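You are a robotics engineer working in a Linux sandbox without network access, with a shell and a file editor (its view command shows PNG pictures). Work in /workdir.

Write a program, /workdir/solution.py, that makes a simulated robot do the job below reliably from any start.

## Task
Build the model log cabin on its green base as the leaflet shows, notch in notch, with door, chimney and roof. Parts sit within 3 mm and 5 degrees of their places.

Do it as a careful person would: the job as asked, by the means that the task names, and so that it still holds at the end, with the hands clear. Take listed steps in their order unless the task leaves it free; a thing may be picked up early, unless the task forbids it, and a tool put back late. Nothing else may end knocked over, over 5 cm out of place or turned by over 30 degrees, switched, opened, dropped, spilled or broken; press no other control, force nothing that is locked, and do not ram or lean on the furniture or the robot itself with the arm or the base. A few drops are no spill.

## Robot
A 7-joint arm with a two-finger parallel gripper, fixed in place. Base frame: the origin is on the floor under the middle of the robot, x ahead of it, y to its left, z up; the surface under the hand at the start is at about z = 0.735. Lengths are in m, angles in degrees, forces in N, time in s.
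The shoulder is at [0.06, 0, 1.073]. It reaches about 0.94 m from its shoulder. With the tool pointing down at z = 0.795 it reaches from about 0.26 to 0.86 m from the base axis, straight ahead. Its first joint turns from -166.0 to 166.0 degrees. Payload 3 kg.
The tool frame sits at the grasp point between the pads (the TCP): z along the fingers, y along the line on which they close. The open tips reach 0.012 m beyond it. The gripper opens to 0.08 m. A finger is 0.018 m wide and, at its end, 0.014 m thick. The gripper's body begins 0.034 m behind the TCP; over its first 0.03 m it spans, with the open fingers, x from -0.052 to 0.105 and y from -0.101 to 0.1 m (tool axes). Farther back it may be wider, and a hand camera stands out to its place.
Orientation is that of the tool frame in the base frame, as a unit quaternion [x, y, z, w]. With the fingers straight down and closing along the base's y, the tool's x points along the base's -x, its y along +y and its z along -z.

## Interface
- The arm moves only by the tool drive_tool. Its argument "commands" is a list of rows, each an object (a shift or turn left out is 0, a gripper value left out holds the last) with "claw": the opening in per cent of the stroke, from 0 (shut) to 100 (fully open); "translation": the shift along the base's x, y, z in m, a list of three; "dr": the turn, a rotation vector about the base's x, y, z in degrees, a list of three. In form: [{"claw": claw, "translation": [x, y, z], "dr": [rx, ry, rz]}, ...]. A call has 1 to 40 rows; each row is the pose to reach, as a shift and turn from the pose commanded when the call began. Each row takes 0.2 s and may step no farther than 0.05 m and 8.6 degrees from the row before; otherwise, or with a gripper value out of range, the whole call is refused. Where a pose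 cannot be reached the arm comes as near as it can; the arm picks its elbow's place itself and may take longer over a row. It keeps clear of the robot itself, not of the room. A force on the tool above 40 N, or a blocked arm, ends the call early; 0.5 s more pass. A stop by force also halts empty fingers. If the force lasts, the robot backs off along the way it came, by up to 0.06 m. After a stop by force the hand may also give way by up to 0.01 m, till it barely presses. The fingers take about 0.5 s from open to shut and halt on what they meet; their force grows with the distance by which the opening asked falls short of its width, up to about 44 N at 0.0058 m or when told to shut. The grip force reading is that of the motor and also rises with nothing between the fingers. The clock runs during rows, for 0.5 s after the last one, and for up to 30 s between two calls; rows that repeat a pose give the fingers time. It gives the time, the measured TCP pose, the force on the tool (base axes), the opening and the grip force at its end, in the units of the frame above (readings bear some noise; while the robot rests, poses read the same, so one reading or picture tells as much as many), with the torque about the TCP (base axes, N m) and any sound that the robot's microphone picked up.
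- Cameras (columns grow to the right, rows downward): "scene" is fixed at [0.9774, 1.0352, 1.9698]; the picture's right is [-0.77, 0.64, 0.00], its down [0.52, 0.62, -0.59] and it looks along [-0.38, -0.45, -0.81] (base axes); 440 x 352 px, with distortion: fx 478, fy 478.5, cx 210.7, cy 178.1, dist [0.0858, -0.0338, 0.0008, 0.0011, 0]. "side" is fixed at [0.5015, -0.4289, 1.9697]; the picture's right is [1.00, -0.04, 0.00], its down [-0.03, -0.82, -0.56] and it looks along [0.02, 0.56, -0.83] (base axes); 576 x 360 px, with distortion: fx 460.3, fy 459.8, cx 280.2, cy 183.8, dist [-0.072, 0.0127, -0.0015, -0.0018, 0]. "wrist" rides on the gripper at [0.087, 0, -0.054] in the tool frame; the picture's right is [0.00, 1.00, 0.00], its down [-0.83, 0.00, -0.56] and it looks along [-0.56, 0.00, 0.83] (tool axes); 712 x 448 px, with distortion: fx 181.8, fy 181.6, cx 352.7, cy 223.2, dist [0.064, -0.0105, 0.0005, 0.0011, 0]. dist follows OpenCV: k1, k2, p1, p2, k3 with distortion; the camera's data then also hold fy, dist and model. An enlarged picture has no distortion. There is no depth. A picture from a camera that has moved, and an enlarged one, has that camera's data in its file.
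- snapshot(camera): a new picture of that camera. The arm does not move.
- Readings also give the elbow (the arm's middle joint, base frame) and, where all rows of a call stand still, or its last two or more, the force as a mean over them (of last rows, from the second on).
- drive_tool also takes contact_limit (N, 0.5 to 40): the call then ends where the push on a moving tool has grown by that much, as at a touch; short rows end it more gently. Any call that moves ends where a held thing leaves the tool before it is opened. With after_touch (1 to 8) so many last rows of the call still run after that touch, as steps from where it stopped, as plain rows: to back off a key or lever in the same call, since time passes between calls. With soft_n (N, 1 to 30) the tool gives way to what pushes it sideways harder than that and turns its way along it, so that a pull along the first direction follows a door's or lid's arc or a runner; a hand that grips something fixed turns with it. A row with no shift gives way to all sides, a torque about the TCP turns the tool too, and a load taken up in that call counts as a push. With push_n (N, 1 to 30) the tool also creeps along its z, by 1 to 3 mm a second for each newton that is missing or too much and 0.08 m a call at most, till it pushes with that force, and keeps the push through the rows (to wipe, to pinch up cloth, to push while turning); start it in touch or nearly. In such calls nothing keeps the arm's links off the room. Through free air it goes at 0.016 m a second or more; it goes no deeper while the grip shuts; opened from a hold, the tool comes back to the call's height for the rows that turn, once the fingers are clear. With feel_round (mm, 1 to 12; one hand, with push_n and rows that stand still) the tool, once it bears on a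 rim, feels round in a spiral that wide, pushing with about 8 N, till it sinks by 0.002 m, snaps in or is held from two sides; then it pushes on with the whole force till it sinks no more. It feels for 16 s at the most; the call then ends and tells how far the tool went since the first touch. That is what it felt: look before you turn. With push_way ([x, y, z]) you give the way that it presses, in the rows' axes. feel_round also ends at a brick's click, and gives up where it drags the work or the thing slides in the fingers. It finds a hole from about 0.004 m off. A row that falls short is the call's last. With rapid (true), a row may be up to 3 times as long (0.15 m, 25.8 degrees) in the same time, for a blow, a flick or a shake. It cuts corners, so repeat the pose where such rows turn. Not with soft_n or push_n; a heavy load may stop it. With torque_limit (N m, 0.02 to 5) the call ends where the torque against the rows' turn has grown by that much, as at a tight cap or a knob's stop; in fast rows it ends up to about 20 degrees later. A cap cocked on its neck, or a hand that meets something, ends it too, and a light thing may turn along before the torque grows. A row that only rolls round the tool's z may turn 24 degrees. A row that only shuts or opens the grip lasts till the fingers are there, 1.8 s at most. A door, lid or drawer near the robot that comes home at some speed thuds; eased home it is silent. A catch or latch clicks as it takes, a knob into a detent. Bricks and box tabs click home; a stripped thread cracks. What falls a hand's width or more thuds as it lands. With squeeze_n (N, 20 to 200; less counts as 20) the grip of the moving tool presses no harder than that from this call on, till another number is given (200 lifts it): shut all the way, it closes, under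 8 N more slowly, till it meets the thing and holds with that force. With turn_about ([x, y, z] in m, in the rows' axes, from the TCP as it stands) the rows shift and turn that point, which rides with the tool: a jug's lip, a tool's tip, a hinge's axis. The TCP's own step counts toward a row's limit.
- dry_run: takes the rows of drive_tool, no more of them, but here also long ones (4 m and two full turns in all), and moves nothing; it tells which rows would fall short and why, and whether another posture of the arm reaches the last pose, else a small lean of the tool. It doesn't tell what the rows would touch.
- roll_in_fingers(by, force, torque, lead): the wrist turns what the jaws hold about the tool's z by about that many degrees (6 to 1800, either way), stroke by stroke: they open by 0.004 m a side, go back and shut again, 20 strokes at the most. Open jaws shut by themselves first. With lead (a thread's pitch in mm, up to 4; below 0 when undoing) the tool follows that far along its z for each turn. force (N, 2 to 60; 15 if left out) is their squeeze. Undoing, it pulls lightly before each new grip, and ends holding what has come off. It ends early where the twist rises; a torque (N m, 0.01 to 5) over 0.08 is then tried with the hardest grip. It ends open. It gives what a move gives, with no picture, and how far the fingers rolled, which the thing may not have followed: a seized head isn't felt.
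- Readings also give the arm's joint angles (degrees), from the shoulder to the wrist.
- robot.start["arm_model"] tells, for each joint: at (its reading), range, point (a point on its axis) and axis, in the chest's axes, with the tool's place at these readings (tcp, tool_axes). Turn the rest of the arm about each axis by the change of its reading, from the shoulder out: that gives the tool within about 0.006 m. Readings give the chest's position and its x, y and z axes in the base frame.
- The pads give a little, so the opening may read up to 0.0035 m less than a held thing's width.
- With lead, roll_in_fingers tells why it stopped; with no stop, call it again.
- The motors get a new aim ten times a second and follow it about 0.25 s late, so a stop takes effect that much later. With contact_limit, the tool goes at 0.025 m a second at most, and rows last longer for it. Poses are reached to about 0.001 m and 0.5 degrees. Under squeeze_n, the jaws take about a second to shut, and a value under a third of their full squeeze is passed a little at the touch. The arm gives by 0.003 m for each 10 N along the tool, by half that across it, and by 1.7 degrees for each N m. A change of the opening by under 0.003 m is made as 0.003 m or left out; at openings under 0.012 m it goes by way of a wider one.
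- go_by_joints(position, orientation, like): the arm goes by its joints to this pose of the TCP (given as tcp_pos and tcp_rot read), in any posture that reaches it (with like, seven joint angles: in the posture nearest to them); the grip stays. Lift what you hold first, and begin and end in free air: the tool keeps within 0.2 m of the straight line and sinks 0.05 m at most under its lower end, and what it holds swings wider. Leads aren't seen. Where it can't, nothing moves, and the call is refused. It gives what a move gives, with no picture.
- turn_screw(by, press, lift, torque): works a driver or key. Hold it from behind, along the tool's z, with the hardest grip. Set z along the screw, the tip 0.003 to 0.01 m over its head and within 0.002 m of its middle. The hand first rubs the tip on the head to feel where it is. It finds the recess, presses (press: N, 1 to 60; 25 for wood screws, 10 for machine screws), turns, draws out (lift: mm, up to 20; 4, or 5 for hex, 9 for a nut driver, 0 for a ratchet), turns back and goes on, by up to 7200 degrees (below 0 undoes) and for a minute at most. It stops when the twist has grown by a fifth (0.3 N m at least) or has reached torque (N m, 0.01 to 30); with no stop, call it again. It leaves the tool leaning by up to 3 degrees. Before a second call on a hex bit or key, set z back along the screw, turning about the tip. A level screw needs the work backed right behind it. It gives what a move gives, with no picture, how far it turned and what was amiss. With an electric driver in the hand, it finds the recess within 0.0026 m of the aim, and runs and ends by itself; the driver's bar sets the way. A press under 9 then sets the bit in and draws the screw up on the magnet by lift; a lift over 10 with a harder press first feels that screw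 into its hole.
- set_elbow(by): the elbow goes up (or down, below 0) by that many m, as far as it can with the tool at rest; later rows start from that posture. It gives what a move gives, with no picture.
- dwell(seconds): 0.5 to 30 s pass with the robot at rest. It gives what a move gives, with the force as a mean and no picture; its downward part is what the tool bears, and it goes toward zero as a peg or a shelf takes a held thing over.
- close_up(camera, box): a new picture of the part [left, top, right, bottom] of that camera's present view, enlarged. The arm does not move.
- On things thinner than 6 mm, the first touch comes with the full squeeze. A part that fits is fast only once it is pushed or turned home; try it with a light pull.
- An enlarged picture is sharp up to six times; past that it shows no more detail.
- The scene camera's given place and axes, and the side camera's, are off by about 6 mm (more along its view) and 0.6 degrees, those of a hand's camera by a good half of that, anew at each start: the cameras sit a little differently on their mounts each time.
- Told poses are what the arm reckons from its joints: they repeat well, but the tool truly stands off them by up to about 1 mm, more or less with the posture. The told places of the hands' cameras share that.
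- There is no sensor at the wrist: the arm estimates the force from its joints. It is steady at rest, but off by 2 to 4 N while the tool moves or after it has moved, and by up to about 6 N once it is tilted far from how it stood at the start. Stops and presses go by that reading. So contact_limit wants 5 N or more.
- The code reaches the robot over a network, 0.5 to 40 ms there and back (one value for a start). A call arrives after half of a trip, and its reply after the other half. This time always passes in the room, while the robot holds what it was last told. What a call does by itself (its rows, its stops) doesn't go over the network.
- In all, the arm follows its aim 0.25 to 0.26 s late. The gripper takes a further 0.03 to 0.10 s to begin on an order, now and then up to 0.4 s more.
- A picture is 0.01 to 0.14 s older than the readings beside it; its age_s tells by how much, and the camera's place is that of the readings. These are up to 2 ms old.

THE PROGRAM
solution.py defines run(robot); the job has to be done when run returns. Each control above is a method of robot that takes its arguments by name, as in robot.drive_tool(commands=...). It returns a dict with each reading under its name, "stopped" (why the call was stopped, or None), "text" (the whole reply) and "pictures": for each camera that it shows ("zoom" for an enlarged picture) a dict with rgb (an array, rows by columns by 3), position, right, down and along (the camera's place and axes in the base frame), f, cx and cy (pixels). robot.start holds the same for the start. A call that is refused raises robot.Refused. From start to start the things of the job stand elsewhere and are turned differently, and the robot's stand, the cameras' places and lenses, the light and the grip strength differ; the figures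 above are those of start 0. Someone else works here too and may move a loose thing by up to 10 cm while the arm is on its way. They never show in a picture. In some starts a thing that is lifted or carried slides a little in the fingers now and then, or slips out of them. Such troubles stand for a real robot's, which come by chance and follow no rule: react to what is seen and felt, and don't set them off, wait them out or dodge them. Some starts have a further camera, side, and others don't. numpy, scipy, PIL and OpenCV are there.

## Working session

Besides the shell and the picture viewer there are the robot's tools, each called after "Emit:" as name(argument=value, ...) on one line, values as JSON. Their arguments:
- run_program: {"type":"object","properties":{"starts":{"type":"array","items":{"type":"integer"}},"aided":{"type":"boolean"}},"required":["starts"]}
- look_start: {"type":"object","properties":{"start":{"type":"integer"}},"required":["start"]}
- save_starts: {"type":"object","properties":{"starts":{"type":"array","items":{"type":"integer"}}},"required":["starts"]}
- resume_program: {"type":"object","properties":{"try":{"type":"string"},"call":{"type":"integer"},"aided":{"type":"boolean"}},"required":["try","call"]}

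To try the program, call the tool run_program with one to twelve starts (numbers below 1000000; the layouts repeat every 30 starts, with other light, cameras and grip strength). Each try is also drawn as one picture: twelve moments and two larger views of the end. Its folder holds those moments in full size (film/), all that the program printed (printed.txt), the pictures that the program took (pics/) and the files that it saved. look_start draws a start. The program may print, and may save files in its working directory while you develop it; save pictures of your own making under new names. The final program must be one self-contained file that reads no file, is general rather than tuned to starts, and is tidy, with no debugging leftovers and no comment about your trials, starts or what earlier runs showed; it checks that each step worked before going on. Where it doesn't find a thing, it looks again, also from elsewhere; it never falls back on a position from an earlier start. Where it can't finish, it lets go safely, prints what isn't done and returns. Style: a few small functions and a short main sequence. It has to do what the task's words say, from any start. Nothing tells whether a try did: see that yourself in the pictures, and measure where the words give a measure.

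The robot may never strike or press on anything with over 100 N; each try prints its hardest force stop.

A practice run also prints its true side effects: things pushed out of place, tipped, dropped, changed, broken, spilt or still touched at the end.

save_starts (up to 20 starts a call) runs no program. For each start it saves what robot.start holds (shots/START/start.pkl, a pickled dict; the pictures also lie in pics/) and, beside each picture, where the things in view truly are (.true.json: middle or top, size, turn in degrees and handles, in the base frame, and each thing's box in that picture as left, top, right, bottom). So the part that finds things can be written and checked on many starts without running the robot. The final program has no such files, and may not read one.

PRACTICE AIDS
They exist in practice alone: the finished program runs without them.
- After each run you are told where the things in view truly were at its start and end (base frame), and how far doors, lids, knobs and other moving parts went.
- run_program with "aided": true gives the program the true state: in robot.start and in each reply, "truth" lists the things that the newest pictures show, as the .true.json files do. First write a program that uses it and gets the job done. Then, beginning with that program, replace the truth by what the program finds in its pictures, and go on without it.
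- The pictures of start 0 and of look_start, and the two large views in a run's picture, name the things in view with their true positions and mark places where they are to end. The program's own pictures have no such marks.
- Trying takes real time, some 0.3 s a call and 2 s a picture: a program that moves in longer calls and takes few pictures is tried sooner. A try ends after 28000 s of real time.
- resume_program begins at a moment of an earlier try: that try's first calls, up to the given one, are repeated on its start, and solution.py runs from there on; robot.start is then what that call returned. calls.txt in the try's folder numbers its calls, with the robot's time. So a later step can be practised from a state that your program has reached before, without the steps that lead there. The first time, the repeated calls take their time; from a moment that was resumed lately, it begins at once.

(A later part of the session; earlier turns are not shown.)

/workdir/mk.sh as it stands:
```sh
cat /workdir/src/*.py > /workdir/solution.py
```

```bash
cd /workdir && sh mk.sh && wc -l src/*.py solution.py && ls
```

```text
   194 src/a_geom.py
   103 src/b_kit.py
   234 src/c_view.py
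   131 src/d_kin.py
   132 src/e_site.py
   197 src/f_plan.py
   298 src/g_job.py
    91 src/z_debug.py
  1380 solution.py
  2760 total
devlib.py
dims.py
dv.py
e1.py
e2.py
e3.py
e4.py
ed.py
exp.py
exp10.py
lib.py
log.txt
mk.sh
mkres.py
mont.py
old
ov.py
pics
runs
shots
solution.py
src
start0
t1.py
t10.py
t11.py
t12.py
t13.py
t14.py
t15.py
t16.py
t17.py
t18.py
t19.py
t2.py
t20.py
t21.py
t22.py
t23.py
t24.py
t3.py
t4.py
t5.py
t6.py
t7.py
t8.py
t9.py
tmp
truthlib.py
```

```bash
cd /workdir && cat src/a_geom.py src/b_kit.py
```

```text
"""Builds the model log cabin.

Every thing is known as a solid model. The hand camera finds the models by their edges and colours. Each part
is then gripped in a way that is free of collisions at both ends, measured in the hand over its place,
lowered by feel, let go and checked.
"""
import collections
import contextlib
import functools
import itertools

import cv2
import numpy as np
from scipy.spatial import ConvexHull, cKDTree
from scipy.spatial.transform import Rotation

MM = 0.001
inv = np.linalg.inv
norm = np.linalg.norm


# ---------------------------------------------------------------- Poses and solids

def pose(at=(0, 0, 0), x=0.0, y=0.0, z=0.0):
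    """A 4x4 pose: turned about x, then y, then z (degrees), and put at a point."""
    T = np.eye(4)
    T[:3, :3] = Rotation.from_euler("xyz", [x, y, z], degrees=True).as_matrix()
    T[:3, 3] = at
    return T


def shift(x=0.0, y=0.0, z=0.0):
    """A shift in mm, as a pose."""
    T = np.eye(4)
    T[:3, 3] = x * MM, y * MM, z * MM
    return T


def nudge(step):
    """The pose of a shift and a rotation vector (radians)."""
    T = np.eye(4)
    T[:3, :3] = cv2.Rodrigues(np.asarray(step[3:6], float))[0]
    T[:3, 3] = step[:3]
    return T


def turn(A, B):
    """The rotation vector (degrees, base axes) that leads from one pose to another."""
    return Rotation.from_matrix(B[:3, :3] @ A[:3, :3].T).as_rotvec(degrees=True)


def near(A, B, distance, angle):
    """Whether two poses agree within so many mm and degrees."""
    return norm((A - B)[:3, 3]) < distance * MM and norm(turn(A, B)) < angle


def apply(T, points):
    return points @ T[:3, :3].T + T[:3, 3]


def unit(v):
    return v / np.maximum(norm(v, axis=-1, keepdims=True), 1e-12)


def block(x, y, z):
    """The corners of a box given by its spans in mm."""
    return np.array(list(itertools.product(x, y, z))) * MM


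def bevelled(x, y, z, width, height):
    """A box whose edges at the second z are bevelled."""
    narrow = [np.add(span, (width, -width)) for span in (x, y)]
    return np.vstack([block(x, y, (z[0], z[1] - height * np.sign(z[1] - z[0]))), block(*narrow, z[1:])])


def slab(outline, thickness):
    """An outline of (x, z) in mm, drawn out along y."""
    return np.array([(x, y, z) for x, z in outline for y in (-thickness / 2, thickness / 2)]) * MM


def rod(x, radius, z):
    """A round piece along x, cut flat to the span z."""
    lo, hi = np.arcsin(np.clip(np.array(z) / radius, -1, 1))
    angles = np.linspace(lo, hi, 1 + round((hi - lo) / np.pi * 12))
    return np.array([(end, side * radius * np.cos(a), radius * np.sin(a))
                     for end in x for side in (-1, 1) for a in angles]) * MM


def notched(half, radius, notch, width, cut, rest=(-99, 99)):
    """A log along x with notches at +-notch, where only the span of z named by cut is left."""
    ends = [-half, -notch - width / 2, -notch + width / 2, notch - width / 2, notch + width / 2, half]
    return [rod(ends[i:i + 2], radius, cut if i % 2 else rest) for i in range(5)]


def moved(T, solids):
    return [apply(T, corners) for corners in solids]


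def mirrored(*solids):
    """The solids and their copies half a turn about z."""
    return [*solids, *moved(pose(z=180), solids)]


class Shape:
    """A union of convex solids, given as lists of corner points under the names of their paints."""

    def __init__(self, **paints):
        self.paints, self.planes, samples, names = paints, [], [], []
        for name, solids in paints.items():
            hulls = [ConvexHull(corners) for corners in solids]
            planes = [np.unique(h.equations.round(7), axis=0) for h in hulls]
            samples.append(self.bare(np.vstack([self.edge_samples(h) for h in hulls]), planes))
            names += [name] * len(samples[-1])
            self.planes += planes
        self.point, self.tangent, self.n1, self.n2 = np.vstack(samples).transpose(1, 0, 2)
        self.paint = np.array([list(PAINTS).index(name) for name in names])
        self.sharp = np.sum(self.n1 * self.n2, axis=1) < 0.9
        self.inner = self.point - 3 * MM * unit(self.n1 + self.n2)
        self.corners = np.vstack([corners for solids in paints.values() for corners in solids])
        self.low, self.high = self.corners.min(0), self.corners.max(0)
        self.middle, self.radius = (self.low + self.high) / 2, norm(self.high - self.low) / 2

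    @staticmethod
    def edge_samples(hull):
        """Rows of (point, tangent, the two faces' normals) along the edges of a hull."""
        rows = []
        for i, (triangle, neighbours) in enumerate(zip(hull.simplices, hull.neighbors)):
            for k, j in enumerate(neighbours):
                n1, n2 = hull.equations[[i, j], :3]
                a, b = hull.points[np.delete(triangle, k)]
                if i < j and n1 @ n2 < 0.9999:
                    count = int(norm(b - a) / (2.5 * MM)) + 1
                    along = a + (b - a) * (np.arange(count)[:, None] + 0.5) / count
                    rows.append(np.stack(np.broadcast_arrays(along, unit(b - a), n1, n2), axis=1))
        return np.vstack(rows)

    def bare(self, edges, planes):
        """The samples that are still edges, outer or inner ones, when the solids are joined."""
        point, _, n1, n2 = edges.transpose(1, 0, 2)
        out, side = 0.2 * MM * unit(n1 + n2), 0.2 * MM * unit(n1 - n2)
        first, second, both = (self.distance(point + probe, planes) > 0
                               for probe in (0.35 * out + side, 0.35 * out - side, 2 * out))
        edges[~first, 2] *= -1
        edges[~second, 3] *= -1
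        return edges[first & second | (first ^ second) & ~both]

    def distance(self, points, planes=None):
        """About how far points (in the shape's frame) lie outside it; below 0 inside."""
        return np.min([(points @ p[:, :3].T + p[:, 3]).max(-1) for p in planes or self.planes], axis=0)

    def hides(self, points, eye):
        """Which points (in the shape's frame) it hides from the eye."""
        hidden = np.zeros(len(points), bool)
        for p in self.planes:
            outside = points @ p[:, :3].T + p[:, 3] + 0.15 * MM
            slope = (eye - points) @ p[:, :3].T + 1e-12
            cut = -outside / slope
            hidden |= np.where(slope < 0, cut, 0).max(1).clip(0) < np.where(slope > 0, cut, 1).min(1).clip(None, 1)
        return hidden

    def outline(self, eye):
        """Indices of the edge samples that show from the eye (in the shape's frame)."""
        facing1, facing2 = (np.sum(n * (eye - self.point), axis=1) > 0 for n in (self.n1, self.n2))
        index = np.flatnonzero((facing1 ^ facing2) | (facing1 & self.sharp))
        return index[~self.hides(self.point[index], eye)]


def touches(a, A, b, B, margin):
    """Whether shape a at pose A comes within the margin of shape b at pose B."""
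    if norm(apply(A, a.middle) - apply(B, b.middle)) > a.radius + b.radius + margin:
        return False
    for one, other, T in ((a, b, inv(B) @ A), (b, a, inv(A) @ B)):
        points = apply(T, one.point)
        points = points[np.all((points > other.low - margin) & (points < other.high + margin), axis=1)]
        if len(points) and other.distance(points).min() < margin:
            return True
    return False


def resting(shape, T):
    """The shape turned as by T, with its middle over the origin and its lowest point at z = 0."""
    return pose(-np.r_[apply(T, shape.middle)[:2], apply(T, shape.corners)[:, 2].min()]) @ T


# How well a Lab colour suits each paint: 0 or less not at all, 1 or more fully.
PAINTS = {
    "log": lambda L, a, b: np.minimum((a - 4) / 10, (b - 0.6 * a) / 6),
    "red": lambda L, a, b: np.minimum((a - 10) / 10, (1.3 * a - b) / 6),
    "green": lambda L, a, b: (-a - 3) / 6,
    "pale": lambda L, a, b: (b - 2) / 8,
    "grey": lambda L, a, b: (24 - np.hypot(a, b)) / 10,
    "paper": lambda L, a, b: (28 - np.hypot(a, b)) / 8,
    "any": lambda L, a, b: np.ones_like(a),
}


# ---------------------------------------------------------------- The kit (mm)

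def socket(x, y, height):
    """A rim with a lead-in round an opening of the given half sizes."""
    def wall(inner, length):
        outline = [(0, 0), (4.3, 0), (4.3, height), (1.5, height), (0, height - 1.5)]
        return slab([(inner + u, z) for u, z in outline], 2 * length + 8.6)
    return mirrored(wall(x, y), apply(pose(z=90), wall(y, x)))


@functools.cache
def fingers(gap):
    """The fingers in the tool's frame, opened by that many mm."""
    g = gap / 2
    return Shape(any=mirrored(
        block((-9, 9), (g, g + 14), (-5.6, 12)), block((-10.5, 10.5), (g + 13, g + 26), (-34, -22)),
        np.vstack([block((-9, 9), (g + 8, g + 15), [-5.6]), block((-10.5, 10.5), (g + 17, g + 26), [-22])])))


PALM = Shape(any=[np.vstack([block((-19, 19), (-101, 101), [-33]), block((-24, 24), (-106, 106), [-43]),
                             block((-34, 34), (-106, 106), (-75, -107))]),
                  block((-56, -29), (-17, 17), (-87, -42)), block((-48, 48), (-48, 48), (-170, -105))])
CAMERA = Shape(any=[block((70, 118), (-20, 20), (-90, -45)), block((30, 80), (-10, 10), (-107, -68))])
BASE = Shape(
    green=[bevelled((-105.3, 132.4), (-92, 92), (-18, 0), 1.6, 3.5)],
    log=mirrored(*moved(shift(x=60) @ pose(z=90), notched(75, 12, 45, 25.3, (0, 6), (0, 99)))),
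    grey=moved(shift(y=-67.1), socket(20.5, 4.5, 10)) + moved(shift(x=107.2), socket(15.5, 18.5, 12)))
MAT = Shape(grey=[block((-438, 438), (-148, 148), (0, 9)), *moved(shift(-392.5, 101.5, 9), socket(20.5, 4.5, 10))])
LEAFLET = Shape(paper=moved(shift(z=9) @ pose(x=-30), [block((-210, 210), (0, 1), (0, 297))]))
EASEL = Shape(any=moved(pose(z=90), [slab([(-10, 0), (147, 272), (155, 272), (200, 0)], 430)]))
LONG = Shape(log=notched(90, 12, 60, 25.4, (-6, 6)))
SHORT = Shape(log=notched(75, 12, 45, 25.4, (-6, 6)))
RIDGE = Shape(log=notched(85, 7.9, 60, 15.3, (-4.1, 4.1)))
GABLE = Shape(
    log=notched(83, 11.8, 45, 25.4, (-6, 99)),
    pale=mirrored(slab([(8.6, 5), (75.3, 5), (75.3, 14.3), (8.6, 51.2)], 14.5),
                  slab([(75.3, 5), (83, 5), (83, 19.7), (77.8, 19.7), (75.3, 14.3)], 14.5),
                  block((0, 8.6), (-7.25, 7.25), (5, 43.3))),
    any=[block((-9, 9), (-7.5, 7.5), (18.3, 36.6))])
PANEL = Shape(
    green=[block((-82.5, 82.5), (-35, 35), (0, 4.8))],
    log=[bevelled((-70, 70), (-6, 6), (4.8, 17.8), 2, 2)],
    any=mirrored(bevelled((41, 51), (-20, 20), (0, -6.2), 2.5, 3)))
DOOR = Shape(red=[block((-20, 20), (-4, 4), (0, 58))], any=[block((-10.3, 10.3), (-4.3, 4.3), (35.8, 50.2))])
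CHIMNEY = Shape(grey=[block((-15, 15), (-18, 18), (0, 121.6)), block((-17, 17), (-20, 20), (121.6, 129))],
                any=[block((-9, 9), (-12, 12), (128, 129.2))])

NAMES = {LONG: "long log", SHORT: "short log", RIDGE: "ridge pole", GABLE: "gable", PANEL: "roof panel",
         DOOR: "door", CHIMNEY: "chimney"}
LOGS = LONG, SHORT, RIDGE
UPRIGHT, CROSSWISE = np.eye(4), pose(z=90)
SURFACE, HIGH = 0.735, 0.37
TABLE = -27
COURSE = 12.3
HOVER, LIFT = 60, 40

# The leaflet's steps: each part with its seat, measured from the middle of the cabin on top of the base.
STEPS = [
    *[(LONG, shift(y=45 * side, z=course * COURSE)) if course % 2 else
      (SHORT, shift(x=60 * side, z=course * COURSE) @ CROSSWISE) for course in range(1, 6) for side in (1, -1)],
    (CHIMNEY, shift(x=107.2)), (DOOR, shift(y=-67.1)),
    *[(GABLE, shift(x=60 * side, z=6 * COURSE) @ CROSSWISE) for side in (1, -1)],
    (RIDGE, shift(z=6 * COURSE + 47.4)),
    *[(PANEL, pose(z=side) @ shift(y=-44.2, z=6 * COURSE + 31.5) @ pose(x=28.95)) for side in (180, 0)]]


@functools.cache
def cabin(steps):
    """The base with the parts of these steps, as one shape."""
    paints = collections.defaultdict(list)
    for shape, seat in [(BASE, UPRIGHT), *[STEPS[step] for step in steps]]:
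        for name, solids in shape.paints.items():
            paints[name] += moved(seat, solids)
    return Shape(**paints)


def log_pinches(width, *offsets):
    return [(shift(x=x * side) @ pose(x=roll), width, x / 65)
            for x in offsets for side in (1, -1)[:1 + bool(x)] for roll in range(0, 180, 5)]


def end_pinches(x):
    """Pinches of a log's end piece, with one finger in the notch."""
    return [(pose(x=roll) @ shift(x=x * side, z=11.7) @ CROSSWISE, 17.3, 3) for side in (1, -1) for roll in (0, 180)]


# Where each part can be pinched: the middle between the pads, with y as the line of closing, the width
# and how unsure the hold is.
PINCHES = {
    LONG: log_pinches(23, 0, 18, 36.6, 83) + end_pinches(81.35),
    SHORT: log_pinches(23, 0, 20, 68) + end_pinches(66.35),
    RIDGE: log_pinches(15, 0, 20, 38, 79),
    GABLE: [(shift(x=x, z=31 - abs(x) / 6), 14.5, abs(x) / 65) for x in (0, 20, -20, 36, -36, 46, -46)],
    PANEL: [(shift(x=x, z=15), 12, abs(x) / 65) for x in (0, 25, -25, 50, -50)],
    DOOR: [(shift(y=y, z=48) @ CROSSWISE, 40, abs(y) / 65) for y in (0, 4, -4, 9.5, -9.5)],
    CHIMNEY: [(shift(z=z) @ way, width, (105 - z) / 65)
              for z in (105, 65) for way, width in ((UPRIGHT, 36), (CROSSWISE, 30))]}

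# The ways in which parts can rest on the table, the proper one first.
RESTS = {shape: [UPRIGHT] for shape in NAMES} | {
    DOOR: [UPRIGHT, pose(x=90)], CHIMNEY: [UPRIGHT, pose(x=90), pose(y=90)]}
```

```bash
cd /workdir && cat src/c_view.py src/d_kin.py
```

```text
# ---------------------------------------------------------------- Seeing

def edge_tensor(lab):
    """For each pixel the squared colour gradient, as a vector of twice its angle."""
    gx, gy = (cv2.Scharr(lab, cv2.CV_32F, dx, 1 - dx) / 32 for dx in (1, 0))
    return np.dstack([(gx * gx - gy * gy).sum(2), 2 * (gx * gy).sum(2)])


def paint_fits(lab):
    return np.clip([suits(*np.moveaxis(lab, -1, 0)) for suits in PAINTS.values()], 0, 1)


def sample(image, pixels):
    pixels = pixels.astype(np.float32)
    return cv2.remap(image, pixels[..., 0], pixels[..., 1], cv2.INTER_CUBIC, borderMode=cv2.BORDER_REPLICATE)


def camera_pose(picture):
    T = np.eye(4)
    T[:3] = np.column_stack([picture[key] for key in ("right", "down", "along", "position")])
    return T


class View:
    """An enlarged (so undistorted) picture, with its camera's pose and the things that hide others in it."""

    def __init__(self, picture, mount=np.eye(4), screens=()):
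        self.f, self.centre = picture["f"], np.array([picture["cx"], picture["cy"]])
        self.T, self.screens = camera_pose(picture) @ mount, list(screens)
        self.lab = cv2.cvtColor(cv2.GaussianBlur(np.float32(picture["rgb"]) / 255, (0, 0), 0.9), cv2.COLOR_RGB2Lab)
        self.tensor = edge_tensor(self.lab)

    def project(self, points):
        """Pixels and depths of points."""
        local = (points - self.T[:3, 3]) @ self.T[:3, :3]
        depth = np.maximum(local[..., 2:], 1e-3)
        return self.centre + self.f * local[..., :2] / depth, depth[..., 0]

    def holds(self, points):
        pixels = self.project(points)[0]
        return np.all((pixels > 3) & (pixels < np.array(self.lab.shape[1::-1]) - 4), axis=-1)

    def grain(self, T):
        """The size of a pixel at a pose."""
        return self.project(T[:3, 3])[1] / self.f

    def visible(self, shape, T, others=()):
        """Indices of the shape's edge samples that this view would show if it stood at T."""
        index = shape.outline(apply(inv(T), self.T[:3, 3]))
        index = index[self.holds(apply(T, shape.point[index]))]
        for screen, at in [*self.screens, *others]:
            back = inv(at)
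            index = index[~screen.hides(apply(back @ T, shape.point[index]), apply(back, self.T[:3, 3]))]
        return index

    def edges_near(self, points, tangents, reach):
        """Searches across model edges. Gives each one's direction of search in space, and the
        offsets (m) and strengths (0 to 1) of the picture's edges that run alike."""
        pixels, depth = self.project(points)
        along = unit(self.project(points + MM * tangents)[0] - pixels)
        normal = np.column_stack([-along[:, 1], along[:, 0]])
        count = int(min(reach * self.f / np.median(depth), 80)) + 4
        steps = np.arange(-count, count + 1)
        found = sample(self.tensor, pixels[:, None] + steps[:, None] * normal[:, None])
        nx, ny = normal.T[..., None]
        energy = found[..., 0] * (nx * nx - ny * ny) + found[..., 1] * 2 * nx * ny
        profile = np.sqrt(np.maximum(3 * energy - 2 * norm(found, axis=2), 0))
        before, peak, after = profile[:, :-2], profile[:, 1:-1], profile[:, 2:]
        strength = np.where((peak > before) & (peak >= after), peak ** 2 / (peak ** 2 + 1.5 ** 2), 0)
        offset = steps[1:-1] + np.clip((after - before) / np.maximum(2 * (2 * peak - before - after), 1e-6), -1, 1)
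        best = np.argsort(-strength, axis=1)[:, :6]
        slant = -np.sum(normal * (pixels - self.centre), axis=1) / self.f
        across = np.column_stack([normal, slant]) @ self.T[:3, :3].T
        size = norm(across, axis=1, keepdims=True)
        offset = np.take_along_axis(offset, best, 1) * depth[:, None] / self.f / size
        return across / size, offset, np.take_along_axis(strength, best, 1)

    def support(self, shape, T, index):
        """How well the picture bears out each of these edge samples, from 0 to 1."""
        blur = max(0.35 * MM, self.grain(T))
        _, offset, strength = self.edges_near(apply(T, shape.point[index]), shape.tangent[index] @ T[:3, :3].T, 3 * blur)
        return np.max(strength * np.exp(-0.5 * (offset / blur) ** 2), axis=1)


def levers(T, points, directions):
    """How far points go along their directions for a small step of the frame T."""
    directions = directions @ T[:3, :3]
    return np.hstack([directions, np.cross(apply(inv(T), points), directions)])


def best_step(rows, blur, slack, so_far):
    """The step that lays edge samples on the picture edges near them. rows: (levers, offsets, strengths)
    for each view. slack: how freely each of the step's values may go beyond the steps so far."""
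    jacobian, offset, strength = (np.vstack(column) for column in zip(*rows))
    hold, step = np.diag((2 * blur / np.array(slack)) ** 2), np.zeros(len(slack))
    for _ in range(8):
        miss = offset - (jacobian @ step)[:, None]
        weight = strength * np.exp(-0.5 * (miss / blur) ** 2)
        weight /= weight.sum(1, keepdims=True) + 0.15
        step += np.linalg.solve((jacobian.T * weight.sum(1)) @ jacobian + hold,
                                jacobian.T @ (weight * miss).sum(1) - hold @ (so_far + step))
    return step


def blurs(doubt, grain):
    """Ever finer tolerances, from the doubt about a pose down to a pixel."""
    return np.geomspace(doubt, grain, 2 + max(0, round(np.log2(doubt / grain))))


# How freely a fit may shift along and turn about the base's axes.
FREE = (0.02, 0.02, 0.02, 0.5, 0.5, 0.5)
LYING = (0.02, 0.02, 0.0005, 0.1, 0.1, 0.5)
STEADY = (0.02, 0.02, 0.002, 1e-4, 1e-4, 0.1)
LEVEL = (0.05, 0.05, 0.0002, 0.0005, 0.0005, 0.5)


def fit(shape, T, views, doubt=4 * MM, others=(), slack=FREE):
    """Moves a shape from about T till its edges lie on those in the pictures."""
    total, pivot = np.zeros(6), pose(apply(T, shape.middle))
    shown = [(view, index) for view in views if len(index := view.visible(shape, T, others))]
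    for blur in blurs(doubt, max(0.25 * MM, np.mean([view.grain(T) for view in views]))) if shown else ():
        rows = []
        for view, index in shown:
            points = apply(T, shape.point[index])
            across, *edges = view.edges_near(points, shape.tangent[index] @ T[:3, :3].T, 2.5 * blur)
            rows.append((levers(pivot, points, across), *edges))
        step = best_step(rows, blur, slack, total)
        T, total = pivot @ nudge(step) @ inv(pivot) @ T, total + step
    return T


def fit_roll(log, T, view, rolls):
    """Turns a log about its axis, by one of the rolls, till the creases in its notches lie on edges in the picture."""
    def merit(roll):
        index = view.visible(log, T @ pose(x=roll))
        index = index[abs(log.tangent[index, 0]) < 0.5]
        if len(index) < 10:
            return 0
        found, crease = view.support(log, T @ pose(x=roll), index), abs(log.tangent[index, 1]) > 0.999
        return found[crease].sum() / (crease.sum() + 10) + found.mean() - min(abs(roll), 20) / 400
    return T @ pose(x=max(rolls, key=merit))


def balance(tangents):
    """Weights that let the few edges across a thing count about as much as the many along it."""
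    weights = np.sum((tangents @ tangents.T) ** 8, axis=1) ** -0.7
    return weights / weights.sum()


def likeness(shape, T, views, others=()):
    """How well the pictures bear out the edges and paints of a shape at T, from 0 to 1."""
    total, count = 0.0, 20
    for view in views:
        index = view.visible(shape, T, others)
        if len(index) > 10:
            edges = balance(shape.tangent[index]) @ view.support(shape, T, index)
            colours = paint_fits(sample(view.lab, view.project(apply(T, shape.inner[index]))[0][None])[0])
            total += len(index) * edges * colours[shape.paint[index], np.arange(len(index))].mean()
            count += len(index)
    return total / count


def search(view, ground, half, wanted):
    """Slides the outlines of shapes over the picture, rectified to a patch of ground with these half sizes.
    wanted: (shape, its poses at the patch's origin, how many to find). Gives (score, shape, pose) for each."""
    cell = 2.5 * MM
    rim = int(max(norm(apply(T, shape.corners)[:, :2], axis=1).max() for shape, poses, _ in wanted for T in poses) / cell) + 2
    nx, ny = (int(h / cell) for h in half)
    xs, ys = (np.arange(-2 * (n + rim), 2 * (n + rim)) * cell / 2 - cell / 4 for n in (nx, ny))

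    @functools.cache
    def level(height):
        points = apply(ground, np.dstack([*np.meshgrid(xs, ys), np.full((len(ys), len(xs)), height * MM)]))
        lab = sample(view.lab, view.project(points)[0])
        tensor = edge_tensor(lab)
        tensor = cv2.GaussianBlur(tensor / (norm(tensor, axis=2, keepdims=True) + 3 ** 2), (0, 0), 1.5)
        inside = view.holds(points)
        return [cv2.resize(m * inside, None, fx=0.5, fy=0.5, interpolation=cv2.INTER_AREA)
                for m in (tensor[..., 0], tensor[..., 1], *paint_fits(lab))]

    def window(point, channel):
        i, j = np.round(point[:2] / cell).astype(int) + rim
        return level(6 * round(point[2] / (6 * MM)))[channel][j:j + 2 * ny, i:i + 2 * nx]

    found = []
    for shape, poses, count in wanted:
        best, which = np.zeros((2, 2 * ny, 2 * nx), np.float32)
        for k, T in enumerate(poses):
            index, weights = plan_outline(shape, tuple(T[2, :3].round(3)))
            tangents = shape.tangent[index] @ T[:3, :3].T
            angles = 2 * np.arctan2(tangents[:, 1], tangents[:, 0])
            edges, colours = np.zeros((2, *best.shape), np.float32)
            for point, angle, weight in zip(apply(T, shape.point[index]), angles, weights):
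                cv2.scaleAdd(window(point, 0), -weight * np.cos(angle), edges, edges)
                cv2.scaleAdd(window(point, 1), -weight * np.sin(angle), edges, edges)
            for point, paint in zip(apply(T, shape.inner[index[::3]]), shape.paint[index[::3]]):
                colours += window(point, 2 + paint)
            score = edges * (colours / len(index[::3])) ** 2
            which[score > best] = k
            np.maximum(best, score, out=best)
        peaks = np.argwhere((best == cv2.dilate(best, np.ones((15, 15)))) & (best > 0.05))
        for j, i in sorted(peaks, key=lambda peak: -best[tuple(peak)])[:count]:
            found.append((best[j, i], shape, ground @ pose(((i - nx) * cell, (j - ny) * cell, 0)) @ poses[int(which[j, i])]))
    return found


@functools.cache
def plan_outline(shape, up):
    """Some sixty edge samples that show when a shape is seen from far above, and their weights."""
    index = shape.outline(10 * np.array(up) + 0.01)
    index = index[(abs(shape.tangent[index] @ up) < 0.7) & (shape.point[index] @ up < 0.135)]
    index = np.random.default_rng(0).permutation(index)[:90]
    flat = shape.tangent[index] - np.outer(shape.tangent[index] @ up, up)
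    return index, balance(unit(flat))


def calibrate(base, views):
    """Finds how the hand camera truly sits on its mount, from views of the base with the hand turned
    different ways. Gives the correction and the base's pose. Their heights share an unknown error."""
    total, mount = np.zeros(12), np.eye(4)
    for blur in [6 * MM, *blurs(6 * MM, 0.4 * MM)]:
        rows = []
        for view in views:
            index = view.visible(BASE, base)
            points = apply(base, BASE.point[index])
            across, *edges = view.edges_near(points, BASE.tangent[index] @ base[:3, :3].T, 2.5 * blur)
            rows.append((np.hstack([levers(base, points, across), -levers(view.T, points, across)]), *edges))
        step = best_step(rows, blur, (0.05, 0.05, 0.05, 1e-4, 1e-4, 0.5, 0.005, 0.005, 0.005, 0.02, 0.02, 0.02), total)
        base, mount, total = base @ nudge(step[:6]), mount @ nudge(step[6:]), total + step
        for view in views:
            view.T = view.T @ nudge(step[6:])
    return mount, base


# ---------------------------------------------------------------- Moving

class Trouble(Exception):
    """A step did not work as planned."""


class Kinematics:
    """The arm's joints as the robot describes them at the start."""

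    def __init__(self, start):
        model = start["arm_model"]
        self.zero, self.limits = np.radians(model["at"]), np.radians(model["range"]) + [0.06, -0.06]
        self.limits[3, 0] = 0.6
        self.points = np.array(model["point"]) + start["chest position"]
        self.axes = unit(np.array(model["axis"]))
        self.tool = pose(np.array(model["tcp"]) + start["chest position"])
        self.tool[:3, :3] = Rotation.from_matrix(np.transpose(model["tool_axes"])).as_matrix()
        self.shoulder = self.points[0]
        self.span = norm(np.diff(self.points[[1, 3, 4]], axis=0), axis=1).sum() + 0.088

    def forward(self, joints):
        """The tool's pose, and a point on and the direction of each joint's axis."""
        T, points, axes = np.eye(4), [], []
        for point, axis, angle in zip(self.points, self.axes, joints - self.zero):
            points.append(apply(T, point))
            axes.append(T[:3, :3] @ axis)
            T[:3, :3] = T[:3, :3] @ cv2.Rodrigues(axis * angle)[0]
            T[:3, 3] += points[-1] - apply(T, point)
        return T @ self.tool, np.array(points), np.array(axes)

    def bearings(self, T):
        """About where the first and the last joint stand for tool poses."""
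        heading = np.arctan2(T[..., 1, 3] - self.shoulder[1], T[..., 0, 3] - self.shoulder[0])
        lowest = self.limits[6].mean() - np.pi
        return heading, (heading - np.arctan2(-T[..., 0, 1], T[..., 1, 1]) - lowest) % (2 * np.pi) + lowest

    def solve(self, goal, joints=None):
        """Joint angles with the elbow up (or near those given) that put the tool at a pose, or None."""
        if joints is None:
            heading, twist = self.bearings(goal)
            joints = np.array([heading, 0.4, 0, 1.9, 0, 0.8, twist])
        for count in range(30):
            T, points, axes = self.forward(joints)
            miss = np.r_[goal[:3, 3] - T[:3, 3], 0.3 * cv2.Rodrigues(goal[:3, :3] @ T[:3, :3].T)[0][:, 0]]
            if norm(miss) < 0.3 * MM and count > 3:
                return joints
            J = np.hstack([np.cross(axes, T[:3, 3] - points), 0.3 * axes]).T
            back = J.T @ inv(J @ J.T + 1e-5 * np.eye(6))
            ease = -joints * [0, 0, 0.5, 0, 0.1, 0, 0] * (count < 12)
            step = back @ (miss - J @ ease) + ease
            joints = np.clip(joints + step / max(1, abs(step).max() / 0.4), *self.limits.T)
        return None


class Arm(Kinematics):
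    """The robot's controls, with the last readings."""

    def __init__(self, robot):
        super().__init__(robot.start)
        self.robot, self.mount, self.load, self.width = robot, np.eye(4), None, 0
        self.read(robot.start)
        self.lens = robot.start["pictures"]["wrist"]
        self.eye = inv(self.T) @ camera_pose(self.lens)

    def read(self, reply):
        self.T = pose(reply["tcp_pos"])
        self.T[:3, :3] = Rotation.from_quat(reply["tcp_rot"]).as_matrix()
        self.joints, self.gap = np.radians(reply["joint angles"]), reply["finger_gap"] / MM
        return reply["stopped"]

    def call(self, control, **arguments):
        """Runs a control. Gives the reason if it was stopped."""
        try:
            stopped = self.read(control(**arguments))
        except self.robot.Refused as refusal:
            raise Trouble(f"the robot refused a move: {refusal}") from None
        if self.load and (self.gap < self.width - 5 or "left the tool" in (stopped or "")):
            shape, self.load = self.load[0], None
            raise Trouble(f"the {NAMES[shape]} slipped out of the fingers")
        return stopped

    def reach(self, goal, stride=0.03, **options):
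        """Goes straight toward a pose. Gives the reason if it was stopped."""
        way, spin = (goal - self.T)[:3, 3], turn(self.T, goal)
        count = int(max(norm(way) / stride, norm(spin) / 6)) + 1
        rows = [{"translation": (way * k / count).tolist(), "dr": (spin * k / count).tolist()}
                for k in [*range(1, count + 1), count]]
        return self.call(self.robot.drive_tool, commands=rows, **options)

    def move(self, goal, **options):
        """Goes straight to a pose."""
        stopped = self.reach(goal, **options)
        if stopped or not near(self.T, goal, 3, 2):
            raise Trouble(stopped or "the arm fell short")

    def swing(self, joints):
        """Goes by the joints."""
        goal = self.forward(joints)[0]
        stopped = self.call(self.robot.go_by_joints, position=goal[:3, 3].tolist(), like=np.degrees(joints).tolist(),
                            orientation=Rotation.from_matrix(goal[:3, :3]).as_quat().tolist())
        if stopped:
            raise Trouble(stopped)

    def open(self, gap):
        """Drives the fingers to a gap in mm."""
        if abs(gap - self.gap) > 1:
            self.call(self.robot.drive_tool, commands=[{"claw": min(gap / 0.8, 100)}])

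    def grip(self, shape, held, width):
        """Shuts the fingers on a part of that width."""
        self.open(0)
        if abs(self.gap - width) > 3:
            raise Trouble(f"the fingers missed the {NAMES[shape]}")
        self.load, self.width = (shape, held), width

    def release(self, gap):
        self.load = None
        self.open(gap)

    def look(self, points):
        """An enlarged view of the points, from the hand."""
        lens = self.lens
        local = apply(inv(self.T @ self.eye @ self.mount), points)
        flat = np.clip(local[:, :2] / np.maximum(local[:, 2:], 0.01), -1.8, 1.8)
        pixels = flat * lens["f"] * (1 + lens["dist"][0] * np.sum(flat ** 2, axis=1, keepdims=True))
        pixels, size = pixels + (lens["cx"], lens["cy"]), np.array(lens["rgb"].shape[1::-1])
        box = np.r_[np.clip(pixels.min(0) - 12, 0, size - 40), np.clip(pixels.max(0) + 12, 39, size - 1)]
        picture = self.robot.close_up(camera="wrist", box=box.astype(int).tolist())["pictures"]["zoom"]
        return View(picture, self.mount, [(fingers(round(self.gap)), self.T), (PALM, self.T @ shift(z=-2))])
```

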